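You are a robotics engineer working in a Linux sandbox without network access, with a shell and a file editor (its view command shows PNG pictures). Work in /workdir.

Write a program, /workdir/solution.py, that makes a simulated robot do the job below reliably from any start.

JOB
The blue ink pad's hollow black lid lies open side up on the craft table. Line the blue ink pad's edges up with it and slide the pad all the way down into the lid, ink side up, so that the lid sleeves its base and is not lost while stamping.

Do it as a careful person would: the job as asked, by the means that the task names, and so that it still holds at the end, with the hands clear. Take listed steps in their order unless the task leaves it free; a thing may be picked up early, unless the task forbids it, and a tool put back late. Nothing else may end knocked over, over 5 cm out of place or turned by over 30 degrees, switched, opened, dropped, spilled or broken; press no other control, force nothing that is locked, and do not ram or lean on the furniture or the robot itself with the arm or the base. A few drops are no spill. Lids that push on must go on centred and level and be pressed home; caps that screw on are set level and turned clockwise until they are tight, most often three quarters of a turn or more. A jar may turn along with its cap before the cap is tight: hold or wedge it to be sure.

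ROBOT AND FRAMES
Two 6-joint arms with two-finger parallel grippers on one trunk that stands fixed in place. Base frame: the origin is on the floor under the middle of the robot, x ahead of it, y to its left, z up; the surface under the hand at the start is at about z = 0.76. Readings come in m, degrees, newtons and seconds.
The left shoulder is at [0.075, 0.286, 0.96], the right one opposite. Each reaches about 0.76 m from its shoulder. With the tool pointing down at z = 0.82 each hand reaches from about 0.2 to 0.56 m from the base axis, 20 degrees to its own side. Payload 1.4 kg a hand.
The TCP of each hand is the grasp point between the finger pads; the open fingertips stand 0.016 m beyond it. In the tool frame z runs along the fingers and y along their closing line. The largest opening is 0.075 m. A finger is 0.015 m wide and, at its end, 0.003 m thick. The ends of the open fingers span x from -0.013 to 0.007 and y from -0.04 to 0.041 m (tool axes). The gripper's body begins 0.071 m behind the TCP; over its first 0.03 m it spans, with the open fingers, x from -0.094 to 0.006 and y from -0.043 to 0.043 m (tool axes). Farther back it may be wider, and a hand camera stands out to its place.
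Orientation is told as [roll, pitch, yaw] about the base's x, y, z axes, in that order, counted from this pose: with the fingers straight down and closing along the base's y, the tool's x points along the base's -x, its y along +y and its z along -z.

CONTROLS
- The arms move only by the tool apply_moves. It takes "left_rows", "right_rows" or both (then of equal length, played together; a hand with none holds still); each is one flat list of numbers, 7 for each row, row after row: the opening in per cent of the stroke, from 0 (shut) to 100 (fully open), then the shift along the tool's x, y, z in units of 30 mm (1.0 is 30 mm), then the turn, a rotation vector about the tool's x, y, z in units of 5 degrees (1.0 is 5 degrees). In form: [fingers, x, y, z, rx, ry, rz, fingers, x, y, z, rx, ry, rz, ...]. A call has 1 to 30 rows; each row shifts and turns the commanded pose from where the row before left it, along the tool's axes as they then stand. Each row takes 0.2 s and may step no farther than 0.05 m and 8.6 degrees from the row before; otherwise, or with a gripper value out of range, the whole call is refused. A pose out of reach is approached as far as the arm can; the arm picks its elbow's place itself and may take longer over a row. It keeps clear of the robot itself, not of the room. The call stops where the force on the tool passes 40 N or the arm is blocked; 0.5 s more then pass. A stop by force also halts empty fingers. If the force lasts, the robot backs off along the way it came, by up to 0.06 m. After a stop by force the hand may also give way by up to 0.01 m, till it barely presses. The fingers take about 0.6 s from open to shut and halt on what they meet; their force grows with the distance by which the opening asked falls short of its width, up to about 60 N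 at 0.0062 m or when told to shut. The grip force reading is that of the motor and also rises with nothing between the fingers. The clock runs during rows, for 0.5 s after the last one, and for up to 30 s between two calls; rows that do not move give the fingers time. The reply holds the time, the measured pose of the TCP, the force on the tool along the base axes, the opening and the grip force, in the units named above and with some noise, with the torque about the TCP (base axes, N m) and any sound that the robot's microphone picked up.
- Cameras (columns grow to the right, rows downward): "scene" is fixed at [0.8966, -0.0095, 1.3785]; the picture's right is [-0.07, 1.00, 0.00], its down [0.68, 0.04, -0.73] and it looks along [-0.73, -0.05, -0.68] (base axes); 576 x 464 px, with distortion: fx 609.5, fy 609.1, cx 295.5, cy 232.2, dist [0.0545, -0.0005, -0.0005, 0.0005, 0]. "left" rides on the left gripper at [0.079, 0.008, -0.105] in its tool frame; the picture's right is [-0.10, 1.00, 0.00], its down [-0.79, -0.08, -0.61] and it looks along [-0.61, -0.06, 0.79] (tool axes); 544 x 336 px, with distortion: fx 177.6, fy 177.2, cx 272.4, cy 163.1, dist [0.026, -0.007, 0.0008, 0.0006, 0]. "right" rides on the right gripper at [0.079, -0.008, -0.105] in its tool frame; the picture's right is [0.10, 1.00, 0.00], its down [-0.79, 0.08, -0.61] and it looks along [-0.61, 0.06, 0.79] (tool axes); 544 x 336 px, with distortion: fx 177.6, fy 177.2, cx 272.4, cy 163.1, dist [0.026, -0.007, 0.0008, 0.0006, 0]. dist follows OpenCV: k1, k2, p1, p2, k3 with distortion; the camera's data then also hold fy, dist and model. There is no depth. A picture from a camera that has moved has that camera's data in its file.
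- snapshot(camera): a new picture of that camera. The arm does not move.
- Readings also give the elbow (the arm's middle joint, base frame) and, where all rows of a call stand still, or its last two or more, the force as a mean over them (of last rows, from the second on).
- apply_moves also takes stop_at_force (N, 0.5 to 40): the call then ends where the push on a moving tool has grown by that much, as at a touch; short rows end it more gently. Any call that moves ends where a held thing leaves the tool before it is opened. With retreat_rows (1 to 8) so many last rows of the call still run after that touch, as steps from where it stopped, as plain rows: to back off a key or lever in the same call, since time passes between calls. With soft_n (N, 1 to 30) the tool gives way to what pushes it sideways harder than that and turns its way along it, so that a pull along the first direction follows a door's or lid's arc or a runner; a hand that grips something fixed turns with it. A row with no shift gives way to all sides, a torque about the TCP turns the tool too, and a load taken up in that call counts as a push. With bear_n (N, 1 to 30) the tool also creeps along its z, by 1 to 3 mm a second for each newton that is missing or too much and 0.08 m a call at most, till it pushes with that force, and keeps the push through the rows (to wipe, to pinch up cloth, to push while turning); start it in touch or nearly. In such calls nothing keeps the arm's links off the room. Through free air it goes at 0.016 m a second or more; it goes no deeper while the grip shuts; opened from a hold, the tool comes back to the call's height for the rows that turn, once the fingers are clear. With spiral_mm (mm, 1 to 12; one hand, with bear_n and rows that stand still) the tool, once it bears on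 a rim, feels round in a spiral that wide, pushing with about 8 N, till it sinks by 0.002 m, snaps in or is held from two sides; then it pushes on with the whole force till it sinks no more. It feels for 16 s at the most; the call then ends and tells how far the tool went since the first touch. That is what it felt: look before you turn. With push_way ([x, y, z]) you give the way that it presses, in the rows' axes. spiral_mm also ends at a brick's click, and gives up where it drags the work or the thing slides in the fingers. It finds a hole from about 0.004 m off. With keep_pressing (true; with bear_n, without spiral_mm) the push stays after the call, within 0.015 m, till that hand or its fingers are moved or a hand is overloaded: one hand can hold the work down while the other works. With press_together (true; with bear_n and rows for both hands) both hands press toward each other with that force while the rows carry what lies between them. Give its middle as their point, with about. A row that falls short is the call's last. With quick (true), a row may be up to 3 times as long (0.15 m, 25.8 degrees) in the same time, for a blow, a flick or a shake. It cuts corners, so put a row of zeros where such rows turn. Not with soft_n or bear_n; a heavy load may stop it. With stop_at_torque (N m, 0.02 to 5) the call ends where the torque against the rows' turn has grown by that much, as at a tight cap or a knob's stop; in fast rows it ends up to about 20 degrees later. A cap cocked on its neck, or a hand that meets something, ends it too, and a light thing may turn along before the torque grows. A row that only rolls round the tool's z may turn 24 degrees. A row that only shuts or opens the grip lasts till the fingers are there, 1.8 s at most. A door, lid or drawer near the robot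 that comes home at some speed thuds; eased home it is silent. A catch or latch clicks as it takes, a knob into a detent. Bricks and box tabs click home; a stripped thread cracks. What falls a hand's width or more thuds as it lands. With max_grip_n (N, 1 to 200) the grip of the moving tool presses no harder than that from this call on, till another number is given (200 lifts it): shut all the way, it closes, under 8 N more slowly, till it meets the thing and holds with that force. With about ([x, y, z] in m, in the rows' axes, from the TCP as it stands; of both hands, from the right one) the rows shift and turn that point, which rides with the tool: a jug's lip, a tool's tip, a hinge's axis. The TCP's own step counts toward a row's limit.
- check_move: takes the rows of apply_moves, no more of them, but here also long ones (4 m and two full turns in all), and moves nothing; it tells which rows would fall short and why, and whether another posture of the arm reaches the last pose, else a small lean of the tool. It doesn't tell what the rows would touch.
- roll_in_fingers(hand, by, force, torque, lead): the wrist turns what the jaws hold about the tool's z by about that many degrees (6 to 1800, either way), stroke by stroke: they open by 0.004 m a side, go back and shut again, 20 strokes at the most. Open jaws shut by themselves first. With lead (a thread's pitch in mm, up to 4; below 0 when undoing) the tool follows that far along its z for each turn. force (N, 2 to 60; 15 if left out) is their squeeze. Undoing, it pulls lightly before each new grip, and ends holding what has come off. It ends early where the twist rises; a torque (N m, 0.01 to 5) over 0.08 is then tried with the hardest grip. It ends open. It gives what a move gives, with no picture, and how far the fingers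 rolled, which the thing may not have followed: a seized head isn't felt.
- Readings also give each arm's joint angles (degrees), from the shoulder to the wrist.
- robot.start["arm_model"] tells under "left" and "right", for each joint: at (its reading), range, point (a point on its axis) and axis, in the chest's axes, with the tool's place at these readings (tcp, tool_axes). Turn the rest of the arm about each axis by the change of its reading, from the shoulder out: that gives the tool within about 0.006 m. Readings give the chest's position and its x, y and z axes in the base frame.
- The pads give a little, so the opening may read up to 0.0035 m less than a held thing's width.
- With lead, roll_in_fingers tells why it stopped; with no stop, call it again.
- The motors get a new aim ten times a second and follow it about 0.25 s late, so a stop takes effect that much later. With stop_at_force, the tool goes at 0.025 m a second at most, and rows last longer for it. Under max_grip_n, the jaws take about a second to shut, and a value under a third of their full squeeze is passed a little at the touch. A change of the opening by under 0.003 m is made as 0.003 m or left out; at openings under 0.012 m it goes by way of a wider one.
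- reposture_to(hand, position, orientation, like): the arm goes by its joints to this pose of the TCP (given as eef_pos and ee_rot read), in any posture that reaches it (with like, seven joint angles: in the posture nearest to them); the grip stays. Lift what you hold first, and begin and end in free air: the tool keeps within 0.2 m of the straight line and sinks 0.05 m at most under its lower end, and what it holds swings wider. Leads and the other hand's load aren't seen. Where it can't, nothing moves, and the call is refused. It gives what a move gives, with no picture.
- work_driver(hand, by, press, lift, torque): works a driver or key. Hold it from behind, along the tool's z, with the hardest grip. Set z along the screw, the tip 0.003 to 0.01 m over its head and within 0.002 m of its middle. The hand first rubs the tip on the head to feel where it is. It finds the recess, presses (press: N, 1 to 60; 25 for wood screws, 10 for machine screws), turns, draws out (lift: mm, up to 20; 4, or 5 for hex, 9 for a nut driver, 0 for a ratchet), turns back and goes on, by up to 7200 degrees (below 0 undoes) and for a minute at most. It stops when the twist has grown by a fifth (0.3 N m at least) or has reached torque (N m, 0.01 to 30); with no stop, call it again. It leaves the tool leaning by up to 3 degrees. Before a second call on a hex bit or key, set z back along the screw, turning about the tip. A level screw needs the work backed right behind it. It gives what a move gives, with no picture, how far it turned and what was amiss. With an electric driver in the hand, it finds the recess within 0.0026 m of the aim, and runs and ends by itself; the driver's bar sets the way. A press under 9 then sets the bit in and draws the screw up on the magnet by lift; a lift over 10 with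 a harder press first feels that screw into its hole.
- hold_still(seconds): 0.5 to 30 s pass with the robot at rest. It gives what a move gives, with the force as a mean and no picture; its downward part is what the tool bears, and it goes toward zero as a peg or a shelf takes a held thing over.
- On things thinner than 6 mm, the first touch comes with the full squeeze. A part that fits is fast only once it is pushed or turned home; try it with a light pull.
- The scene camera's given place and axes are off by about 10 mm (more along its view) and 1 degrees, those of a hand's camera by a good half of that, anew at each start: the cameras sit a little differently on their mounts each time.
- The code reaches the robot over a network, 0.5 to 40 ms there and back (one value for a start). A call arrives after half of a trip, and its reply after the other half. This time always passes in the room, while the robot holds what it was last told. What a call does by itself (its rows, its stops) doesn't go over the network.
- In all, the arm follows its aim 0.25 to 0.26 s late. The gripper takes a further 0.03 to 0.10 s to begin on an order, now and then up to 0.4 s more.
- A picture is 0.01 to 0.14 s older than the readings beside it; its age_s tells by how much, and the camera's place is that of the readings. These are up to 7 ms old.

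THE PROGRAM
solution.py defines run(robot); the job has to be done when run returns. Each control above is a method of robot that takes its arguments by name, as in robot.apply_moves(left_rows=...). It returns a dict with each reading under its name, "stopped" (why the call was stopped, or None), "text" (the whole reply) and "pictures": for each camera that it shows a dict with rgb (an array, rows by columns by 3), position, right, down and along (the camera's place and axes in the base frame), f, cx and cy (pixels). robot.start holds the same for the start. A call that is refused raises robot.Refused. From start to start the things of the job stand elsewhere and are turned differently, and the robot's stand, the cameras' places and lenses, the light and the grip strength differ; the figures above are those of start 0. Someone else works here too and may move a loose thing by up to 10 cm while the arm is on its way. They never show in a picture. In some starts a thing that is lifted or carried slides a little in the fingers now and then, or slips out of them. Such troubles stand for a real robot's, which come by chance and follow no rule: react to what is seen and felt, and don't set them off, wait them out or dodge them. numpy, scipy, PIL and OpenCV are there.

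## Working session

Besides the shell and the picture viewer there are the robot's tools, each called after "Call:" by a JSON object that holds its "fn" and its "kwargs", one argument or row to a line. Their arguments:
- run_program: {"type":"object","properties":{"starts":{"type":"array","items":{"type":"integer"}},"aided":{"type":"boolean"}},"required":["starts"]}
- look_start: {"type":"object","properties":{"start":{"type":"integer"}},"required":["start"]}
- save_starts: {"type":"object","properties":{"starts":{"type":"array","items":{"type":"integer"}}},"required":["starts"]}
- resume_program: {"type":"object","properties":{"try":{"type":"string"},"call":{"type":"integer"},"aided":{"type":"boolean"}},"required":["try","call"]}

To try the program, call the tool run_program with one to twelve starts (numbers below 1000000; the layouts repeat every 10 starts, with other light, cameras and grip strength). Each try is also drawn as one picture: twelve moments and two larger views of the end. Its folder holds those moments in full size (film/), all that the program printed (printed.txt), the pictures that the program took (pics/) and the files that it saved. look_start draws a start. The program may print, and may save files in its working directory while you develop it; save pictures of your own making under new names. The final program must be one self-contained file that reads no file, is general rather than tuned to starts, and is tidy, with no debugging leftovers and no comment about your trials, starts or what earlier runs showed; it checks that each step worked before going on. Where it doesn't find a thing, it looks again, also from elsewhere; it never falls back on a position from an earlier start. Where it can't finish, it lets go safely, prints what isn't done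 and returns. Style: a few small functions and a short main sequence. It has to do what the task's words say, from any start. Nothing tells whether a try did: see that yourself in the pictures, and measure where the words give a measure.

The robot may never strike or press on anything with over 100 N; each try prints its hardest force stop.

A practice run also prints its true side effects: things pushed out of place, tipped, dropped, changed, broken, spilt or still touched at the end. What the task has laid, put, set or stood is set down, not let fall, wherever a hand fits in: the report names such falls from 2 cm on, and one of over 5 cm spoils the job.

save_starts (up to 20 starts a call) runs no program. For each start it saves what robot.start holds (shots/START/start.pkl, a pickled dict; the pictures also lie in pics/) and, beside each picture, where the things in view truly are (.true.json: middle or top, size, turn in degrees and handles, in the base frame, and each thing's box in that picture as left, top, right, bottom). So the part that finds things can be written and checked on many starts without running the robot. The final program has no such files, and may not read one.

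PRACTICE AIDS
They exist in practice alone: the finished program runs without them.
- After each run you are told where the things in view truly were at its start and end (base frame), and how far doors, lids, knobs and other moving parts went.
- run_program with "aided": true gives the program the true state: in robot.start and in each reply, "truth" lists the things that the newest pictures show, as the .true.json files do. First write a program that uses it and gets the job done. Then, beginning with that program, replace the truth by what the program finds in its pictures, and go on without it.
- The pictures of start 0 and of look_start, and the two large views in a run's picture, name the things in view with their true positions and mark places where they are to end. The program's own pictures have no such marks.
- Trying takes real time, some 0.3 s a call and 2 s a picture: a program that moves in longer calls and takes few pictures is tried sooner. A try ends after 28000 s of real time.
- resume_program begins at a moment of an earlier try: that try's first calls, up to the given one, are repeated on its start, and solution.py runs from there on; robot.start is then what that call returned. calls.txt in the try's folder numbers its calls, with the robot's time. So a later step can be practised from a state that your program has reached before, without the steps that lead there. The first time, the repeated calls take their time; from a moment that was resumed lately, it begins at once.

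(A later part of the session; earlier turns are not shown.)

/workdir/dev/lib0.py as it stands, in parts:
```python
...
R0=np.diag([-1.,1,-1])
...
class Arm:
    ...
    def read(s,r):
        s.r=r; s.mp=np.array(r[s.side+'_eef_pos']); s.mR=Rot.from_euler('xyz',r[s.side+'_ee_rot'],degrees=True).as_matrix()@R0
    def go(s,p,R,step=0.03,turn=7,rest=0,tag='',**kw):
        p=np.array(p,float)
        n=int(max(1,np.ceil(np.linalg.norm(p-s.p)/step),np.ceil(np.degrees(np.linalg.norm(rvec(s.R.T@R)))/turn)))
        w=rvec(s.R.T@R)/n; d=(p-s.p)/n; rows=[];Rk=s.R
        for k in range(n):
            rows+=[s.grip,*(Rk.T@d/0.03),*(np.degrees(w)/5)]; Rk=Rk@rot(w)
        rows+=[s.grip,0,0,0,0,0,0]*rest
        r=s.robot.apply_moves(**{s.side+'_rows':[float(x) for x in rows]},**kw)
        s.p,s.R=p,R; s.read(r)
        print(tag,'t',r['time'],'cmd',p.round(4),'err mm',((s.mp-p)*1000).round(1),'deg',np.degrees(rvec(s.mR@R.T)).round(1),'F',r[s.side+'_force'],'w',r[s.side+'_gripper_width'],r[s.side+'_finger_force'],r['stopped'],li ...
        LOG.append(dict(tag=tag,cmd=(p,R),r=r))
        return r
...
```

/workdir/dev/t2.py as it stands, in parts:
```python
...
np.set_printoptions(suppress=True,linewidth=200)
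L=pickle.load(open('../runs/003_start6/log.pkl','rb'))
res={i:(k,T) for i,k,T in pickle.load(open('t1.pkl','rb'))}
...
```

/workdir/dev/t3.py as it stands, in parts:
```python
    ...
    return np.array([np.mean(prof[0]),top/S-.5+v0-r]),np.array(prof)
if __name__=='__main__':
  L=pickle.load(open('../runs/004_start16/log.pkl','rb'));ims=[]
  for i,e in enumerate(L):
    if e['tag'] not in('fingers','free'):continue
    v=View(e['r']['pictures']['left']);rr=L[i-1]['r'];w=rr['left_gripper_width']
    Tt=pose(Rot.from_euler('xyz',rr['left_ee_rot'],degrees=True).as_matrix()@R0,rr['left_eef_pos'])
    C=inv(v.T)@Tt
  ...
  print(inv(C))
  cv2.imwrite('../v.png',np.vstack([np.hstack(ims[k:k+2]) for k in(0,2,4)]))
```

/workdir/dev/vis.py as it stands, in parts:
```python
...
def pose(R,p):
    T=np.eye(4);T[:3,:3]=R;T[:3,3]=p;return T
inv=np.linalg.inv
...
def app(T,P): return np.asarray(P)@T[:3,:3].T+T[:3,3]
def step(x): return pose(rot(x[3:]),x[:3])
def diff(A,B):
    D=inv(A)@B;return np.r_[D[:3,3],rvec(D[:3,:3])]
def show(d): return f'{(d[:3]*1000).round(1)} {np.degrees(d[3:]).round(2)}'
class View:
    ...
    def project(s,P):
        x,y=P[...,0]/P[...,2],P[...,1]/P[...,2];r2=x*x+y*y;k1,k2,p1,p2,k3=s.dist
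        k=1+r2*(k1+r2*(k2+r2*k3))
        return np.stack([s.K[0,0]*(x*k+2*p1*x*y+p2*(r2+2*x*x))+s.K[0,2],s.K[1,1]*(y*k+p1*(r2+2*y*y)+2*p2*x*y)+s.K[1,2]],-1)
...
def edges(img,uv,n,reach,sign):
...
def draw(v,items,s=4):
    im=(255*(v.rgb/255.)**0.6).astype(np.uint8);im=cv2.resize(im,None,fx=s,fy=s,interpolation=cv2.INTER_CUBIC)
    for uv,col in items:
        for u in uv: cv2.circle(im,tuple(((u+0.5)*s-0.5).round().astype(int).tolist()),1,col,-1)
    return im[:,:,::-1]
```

View /workdir/v.png

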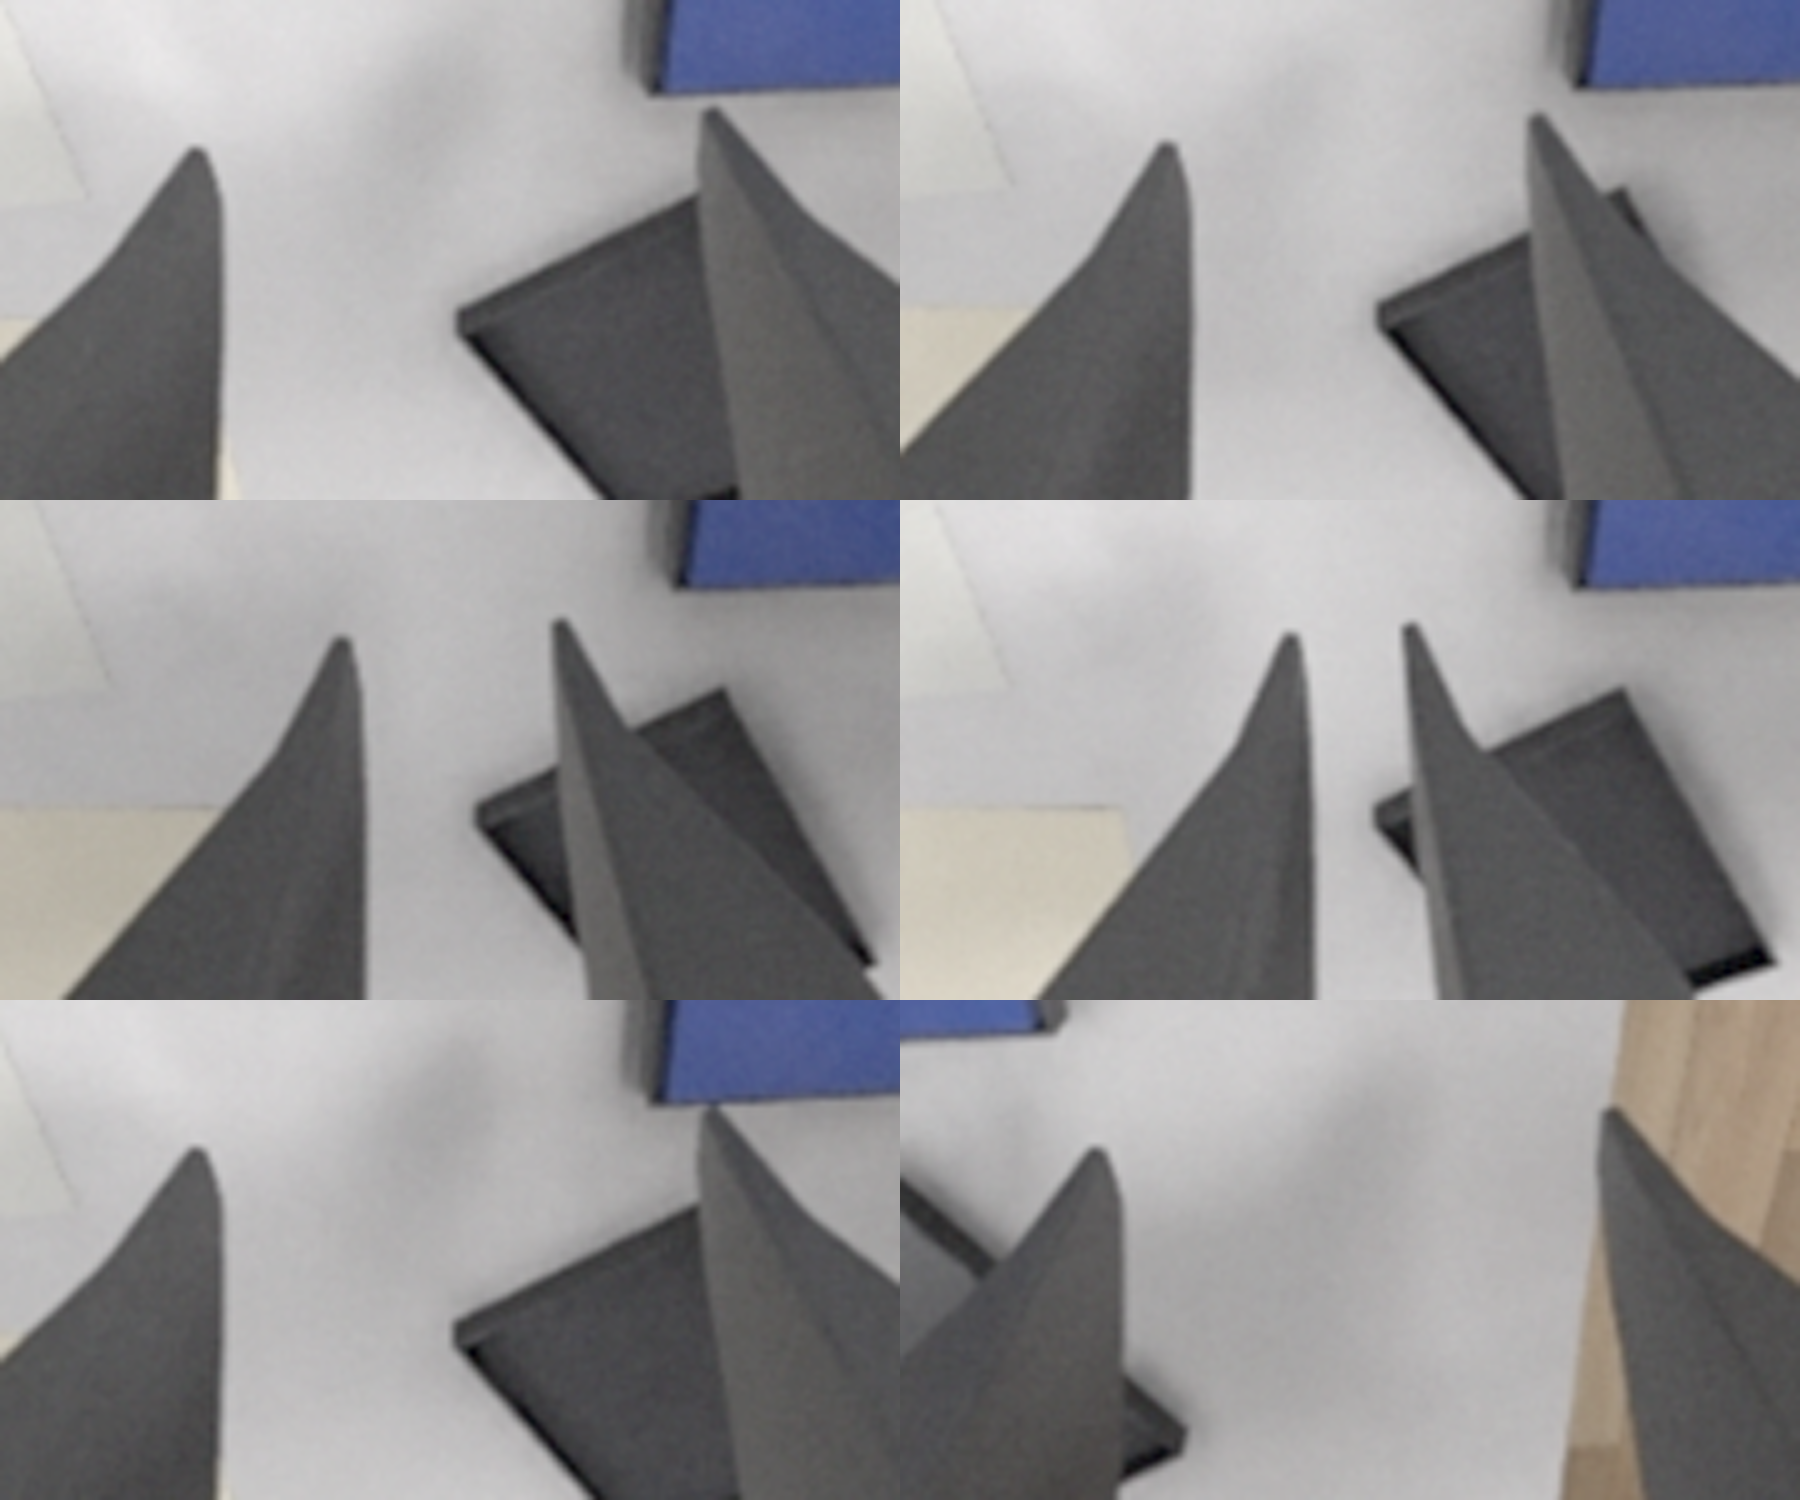

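```bash
cd /workdir/dev; cat > t4.py <<'EOF'
from vis import *
import pickle
from lib0 import R0
from scipy.optimize import least_squares
np.set_printoptions(suppress=True,linewidth=200)
def tcp(rr,side): return pose(Rot.from_euler('xyz',rr[side+'_ee_rot'],degrees=True).as_matrix()@R0,rr[side+'_eef_pos'])
groups=[]
for run,sel in(('002_start5',None),('003_start6',[4,6,177,190,192,194]),('004_start16',None)):
    L=pickle.load(open(f'../runs/{run}/log.pkl','rb'));g=[]
    for i,e in enumerate(L):
        if 'left' not in e['r']['pictures'] or (sel and i not in sel):continue
        rr=[x for x in L[:i] if 'left_eef_pos' in x['r']][-1]['r']
        if rr['left_gripper_width']<0.025:continue
        v=View(e['r']['pictures']['left']);g.append((v,rr['left_gripper_width']));C=inv(v.T)@tcp(rr,'left')
    groups.append([g,C,C.copy(),run])
for i in range(20):
    s=pickle.load(open(f'../shots/{i}/start.pkl','rb'))
    for side in('left','right'):
        v=View(s['pictures'][side]);C=inv(v.T)@tcp(s,side)
        groups.append([[(v,s[side+'_gripper_width'])],C,C.copy(),f'{i}{side}'])
def pts(F,w):
    P=[];D=[]
    for s in(-1,1):
        G=(F+[0,w/2,0])*[1,s,1]
        for k,n in enumerate((14,18,2,7,26)):
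            t=(np.arange(n)+1)/(n+1);d=G[k+1]-G[k]
            P.append(G[k]+t[:,None]*d);D.append(np.tile(s*d/np.linalg.norm(d),(n,1)))
    return np.vstack(P),np.vstack(D)
def meas(v,C,F,w,reach):
    P,D=pts(F,w);uv=v.project(app(C,P));t=v.project(app(C,P+1e-4*D))-uv;t/=np.linalg.norm(t,axis=1)[:,None]
    n=-np.c_[t[:,1],-t[:,0]]
    off,g=edges(v.grey,uv,n,reach,1);return g>8,n,uv+off[:,None]*n
def resid(v,C,F,w,m):
    k,n,q=m;return ((v.project(app(C,pts(F,w)[0]))-q)*n).sum(1)[k]
SIG=np.array([.005]*3+[.01]*3)
def prior(C,C0): return diff(inv(C0),inv(C))/SIG
def fitm(g,F,reaches):
    for reach in reaches:
        ms=[meas(v,g[1],F,w,reach) for v,w in g[0]];c=max(.3,reach/6)
        f=lambda x:np.concatenate([resid(v,g[1]@step(x),F,w,m) for (v,w),m in zip(g[0],ms)]+[prior(g[1]@step(x),g[2])*c])
        r=least_squares(f,np.zeros(6),loss='cauchy',f_scale=c,x_scale=1e-3,max_nfev=15);g[1]=g[1]@step(r.x)
    return np.median(abs(r.fun)),len(r.fun)
if __name__=='__main__':
    F=np.array([[-3,22,-25],[0,9,-8],[3,3,16],[3,0,16],[-7,0,16],[-40,1,-20]])/1000.
    good=groups[:3]
    for outer,reach in enumerate((10,8,6,4,3,2,2,2)):
        if outer==4:
            good=groups[:3]
            for g in groups[3:]:
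                r,n=fitm(g,F,(12,10,8,6,4,3,2))
                if r<0.3 and n>90: good.append(g)
            print(len(good))
        ms=[[meas(v,g[1],F,w,reach) for v,w in g[0]] for g in good];c=max(.3,reach/6)
        def f(x):
            FF=F+x[:18].reshape(6,3);o=[x[:18]*50,[(FF[3,2]-.016)*1e4,(FF[2,2]-.016)*1e4,(FF[4,2]-.016)*1e3,(FF[2,0]-FF[3,0])*1e3,x[2]*1e3,x[17]*1e3]]
            for k,(g,mm) in enumerate(zip(good,ms)):
                C=g[1]@step(x[18+6*k:][:6]);o.append(prior(C,g[2])*.3)
                o+=[resid(v,C,FF,w,m) for (v,w),m in zip(g[0],mm)]
            return np.concatenate(o)
        r=least_squares(f,np.zeros(18+6*len(good)),loss='soft_l1' if outer<4 else 'cauchy',f_scale=c,x_scale=1e-3,max_nfev=10)
        F=F+r.x[:18].reshape(6,3)
        for k,g in enumerate(good): g[1]=g[1]@step(r.x[18+6*k:][:6])
        print(outer,np.median(abs(r.fun)),(F*1000).round(1).tolist())
    for g in good: print(g[3],fitm(g,F,(2,)),show(diff(inv(g[2]),inv(g[1]))),show(diff(g[2],g[1])))
    ims=[draw(v,[(v.project(app(g[1],pts(F,w)[0])),(255,0,0))],4)[120*4:220*4,170*4:380*4] for g in good[:6] for v,w in g[0][-2:]][:8]
    cv2.imwrite('../v.png',np.vstack([np.hstack(ims[k:k+2]) for k in(0,2,4,6)]))
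EOF
time python3 t4.py
```

```text
0 0.13317827994713655 [[2.4, 17.3, -28.3], [4.7, 7.8, -11.5], [4.2, 3.3, 16.0], [4.2, 0.1, 16.0], [-8.5, 0.1, 15.1], [-38.5, 1.1, -20.5]]
1 0.07162890607317171 [[6.9, 13.7, -28.2], [5.8, 7.7, -10.8], [5.8, 2.9, 16.0], [5.5, 0.2, 16.0], [-6.7, -0.0, 15.4], [-36.7, 1.0, -20.5]]
2 0.06532195676191771 [[7.5, 14.3, -28.2], [7.0, 7.7, -10.7], [7.1, 2.8, 16.0], [6.7, 0.2, 16.0], [-5.2, -0.1, 15.4], [-35.7, 1.0, -20.5]]
3 0.057927469660518344 [[8.0, 14.3, -28.2], [7.8, 7.5, -11.1], [7.6, 2.9, 16.0], [7.2, 0.2, 16.0], [-4.6, -0.1, 15.4], [-35.2, 1.1, -20.5]]
36
4 0.07125388248605113 [[7.4, 14.0, -28.2], [7.2, 7.5, -11.9], [6.7, 2.9, 16.0], [6.1, 0.3, 16.0], [-5.4, -0.1, 14.6], [-35.9, 1.1, -20.5]]
5 0.06966388891134634 [[7.2, 14.0, -28.2], [6.9, 7.5, -11.9], [6.5, 2.9, 16.0], [5.8, 0.3, 16.0], [-5.8, -0.1, 14.5], [-36.2, 1.2, -20.5]]
6 0.07029581689650077 [[7.1, 14.0, -28.2], [6.9, 7.5, -12.0], [6.4, 2.9, 16.0], [5.7, 0.3, 16.0], [-5.9, -0.1, 14.4], [-36.2, 1.2, -20.5]]
7 0.07057033421112288 [[7.1, 14.0, -28.2], [6.9, 7.5, -12.0], [6.4, 2.8, 16.0], [5.6, 0.3, 16.0], [-5.9, -0.1, 14.4], [-36.2, 1.2, -20.5]]
002_start5 (np.float64(0.0700441110032532), 1018) [-1.4  1.2 10.4] [ 0.04 -0.41 -0.48] [ 7.   3.  -7.5] [-0.61 -0.1   0.13]
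003_start6 (np.float64(0.0460722175995393), 791) [-0.6 -0.4 -3.2] [-0.05  0.03 -0.14] [-2.2  0.3  2.3] [-0.07  0.04  0.13]
004_start16 (np.float64(0.06203008537625431), 544) [-0.4 -0.6  4.3] [ 0.21  0.99 -0.3 ] [ 2.  -1.6 -4. ] [ 0.62 -0.15  0.84]
0left (np.float64(0.07826111595323865), 134) [-0.6 -1.9 -1.7] [ 0.21 -0.21 -0.04] [-3.1  0.8 -0.1] [-0.17 -0.23 -0.1 ]
0right (np.float64(0.06956656885722873), 129) [-2.9  0.9 -4.8] [-0.37 -0.36 -0.13] [-1.1  3.9  4.9] [-0.33  0.4  -0.12]
1left (np.float64(0.07678238968198255), 135) [-5.  -4.5  9.3] [-0.13  0.7   0.17] [ 1.9  3.7 -9.9] [0.64 0.19 0.3 ]
2left (np.float64(0.07316360687142621), 138) [-3.4  1.6  3.1] [-0.11 -0.04 -0.38] [ 3.   3.8 -1.4] [-0.27  0.08  0.27]
3left (np.float64(0.06696624426377193), 133) [ 2.  -1.6 -5.5] [-0.14  0.22 -0.08] [-4.1 -2.9  3.6] [0.11 0.15 0.2 ]
3right (np.float64(0.08000026311067468), 113) [ 7.5 -1.1 -2.5] [ 0.18  0.36 -0.18] [-3.5 -8.1  1. ] [ 0.15 -0.19  0.36]
4left (np.float64(0.06895998581988405), 126) [ 7.3  3.1 -0.3] [0.12 0.81 0.21] [ 3.  -8.9  1.9] [ 0.78 -0.04  0.33]
5left (np.float64(0.11431340158922192), 134) [-1.4  2.  10.7] [ 0.18 -0.53 -0.36] [ 7.5  3.3 -7.5] [-0.62 -0.24 -0.04]
5right (np.float64(0.08362043631856453), 101) [-2.  -8.4 -9.8] [-0.32  0.17  0.48] [-11.8   2.9   3.2] [ 0.45  0.28 -0.28]
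6left (np.float64(0.05424848011466954), 135) [-0.3 -0.3 -3.5] [-0.1   0.08 -0.16] [-2.2 -0.1  2.7] [-0.04  0.1   0.18]
7left (np.float64(0.08241557155123458), 126) [-3.1  1.9 -2.5] [-0.47  0.02 -0.16] [0.5 3.1 3.8] [-0.12  0.46  0.14]
7right (np.float64(0.08479930655316299), 107) [-8.1 -4.2  3.4] [ 0.48  0.64 -0.55] [-1.6  6.8 -6. ] [ 0.12 -0.5   0.82]
8left (np.float64(0.06750590358699474), 135) [-5.6  9.1  6.4] [0.7  0.13 0.12] [ 9.3  6.2 -0.3] [ 0.24 -0.68 -0.02]
8right (np.float64(0.09181196443187487), 126) [ 2.2 -3.3 -3.4] [-0.16  0.31  0.25] [-4.6 -2.5  0.9] [ 0.41  0.12 -0.01]
9left (np.float64(0.0767520353063607), 129) [-2.   0.2 -0.4] [ 0.15 -0.02 -0.23] [-0.6  2.   0.2] [-0.14 -0.17  0.16]
10left (np.float64(0.07062193346964293), 138) [ 1.9  1.1 -9.9] [-0.06 -0.04 -0.46] [-4.8 -2.3  8.6] [-0.31  0.03  0.34]
10right (np.float64(0.07672514440645578), 102) [-6.1  6.5  3.9] [ 0.01  0.06 -0.45] [8.  5.3 0.9] [-0.23  0.02  0.39]
11left (np.float64(0.07492205912810827), 131) [-5.7 -3.1 -3.4] [ 0.25  0.39 -0.2 ] [-5.5  4.2  0.4] [ 0.21 -0.23  0.4 ]
11right (np.float64(0.07236254011527897), 100) [-5.8 -1.  -0. ] [ 0.17 -0.19 -0.29] [-0.5  6.3 -0.9] [-0.35 -0.14  0.11]
12left (np.float64(0.03949955421385277), 134) [-1.8  0.5 -7.8] [-0.71  0.13  0.49] [-3.1  1.1  7.5] [ 0.33  0.74 -0.31]
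12right (np.float64(0.07253772123503727), 95) [-2.   5.9 -3.6] [ 0.    0.23 -0.53] [2.6 1.3 6.4] [-0.14  0.01  0.56]
13left (np.float64(0.08393011895045625), 127) [ 7.1  0.2 -6. ] [-0.46  0.5  -0.16] [-1.8 -8.5  5.5] [0.25 0.49 0.43]
13right (np.float64(0.10251809027921707), 104) [-0.3  0.2  5.1] [-0.09  0.52 -0.03] [ 3.3 -1.2 -3.8] [0.4  0.05 0.35]
14left (np.float64(0.08509341762345733), 133) [ 0.5 -1.5  0.7] [ 0.11  0.09 -0.01] [-0.9 -0.8 -1.6] [ 0.08 -0.1   0.06]
14right (np.float64(0.17290996756906143), 114) [ 12.2   5.8 -15. ] [ 3.16 -4.46  0.21] [-11.4   0.3  11. ] [-3.69 -2.81 -2.9 ]
15left (np.float64(0.07514622010193672), 133) [-0.1  1.1  7.5] [ 0.44  0.28 -0.22] [ 4.8 -0.  -5.8] [ 0.13 -0.43  0.34]
15right (np.float64(0.06689110953463867), 130) [-3.3  0.  12.7] [0.54 0.73 0.3 ] [  7.    1.1 -10.7] [ 0.71 -0.62  0.21]
16left (np.float64(0.05287693930617823), 139) [-0.4 -1.   4.4] [ 0.07  1.07 -0.26] [ 2.  -1.7 -4.2] [0.69 0.   0.86]
17left (np.float64(0.07982728057402941), 124) [-5.3 -6.8  2.8] [-0.16  0.9   0.41] [-3.7  3.  -6. ] [0.94 0.25 0.22]
17right (np.float64(0.2505875450814121), 107) [-1.4 27.2 -4.6] [10.73 -0.03  2.19] [-3.6  1.2  6.9] [  0.27 -10.8   -1.76]
18left (np.float64(0.06272753780602403), 134) [2.4 1.  4.7] [-0.91  0.37  0.19] [ 5.6 -2.7 -1.9] [0.32 0.94 0.08]
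18right (np.float64(0.24560957044880344), 102) [10.2  6.4  6.4] [ 4.9  -6.45 -0.7 ] [ 0.5  4.  -7.3] [-5.99 -4.33 -3.39]
19left (np.float64(0.06559271317566215), 133) [-0.8 -0.6 -5.9] [-0.76 -0.03  0.21] [-2.8  0.6  5.4] [ 0.03  0.77 -0.18]
real	1m50.254s
user	2m1.232s
sys	0m0.601s
```

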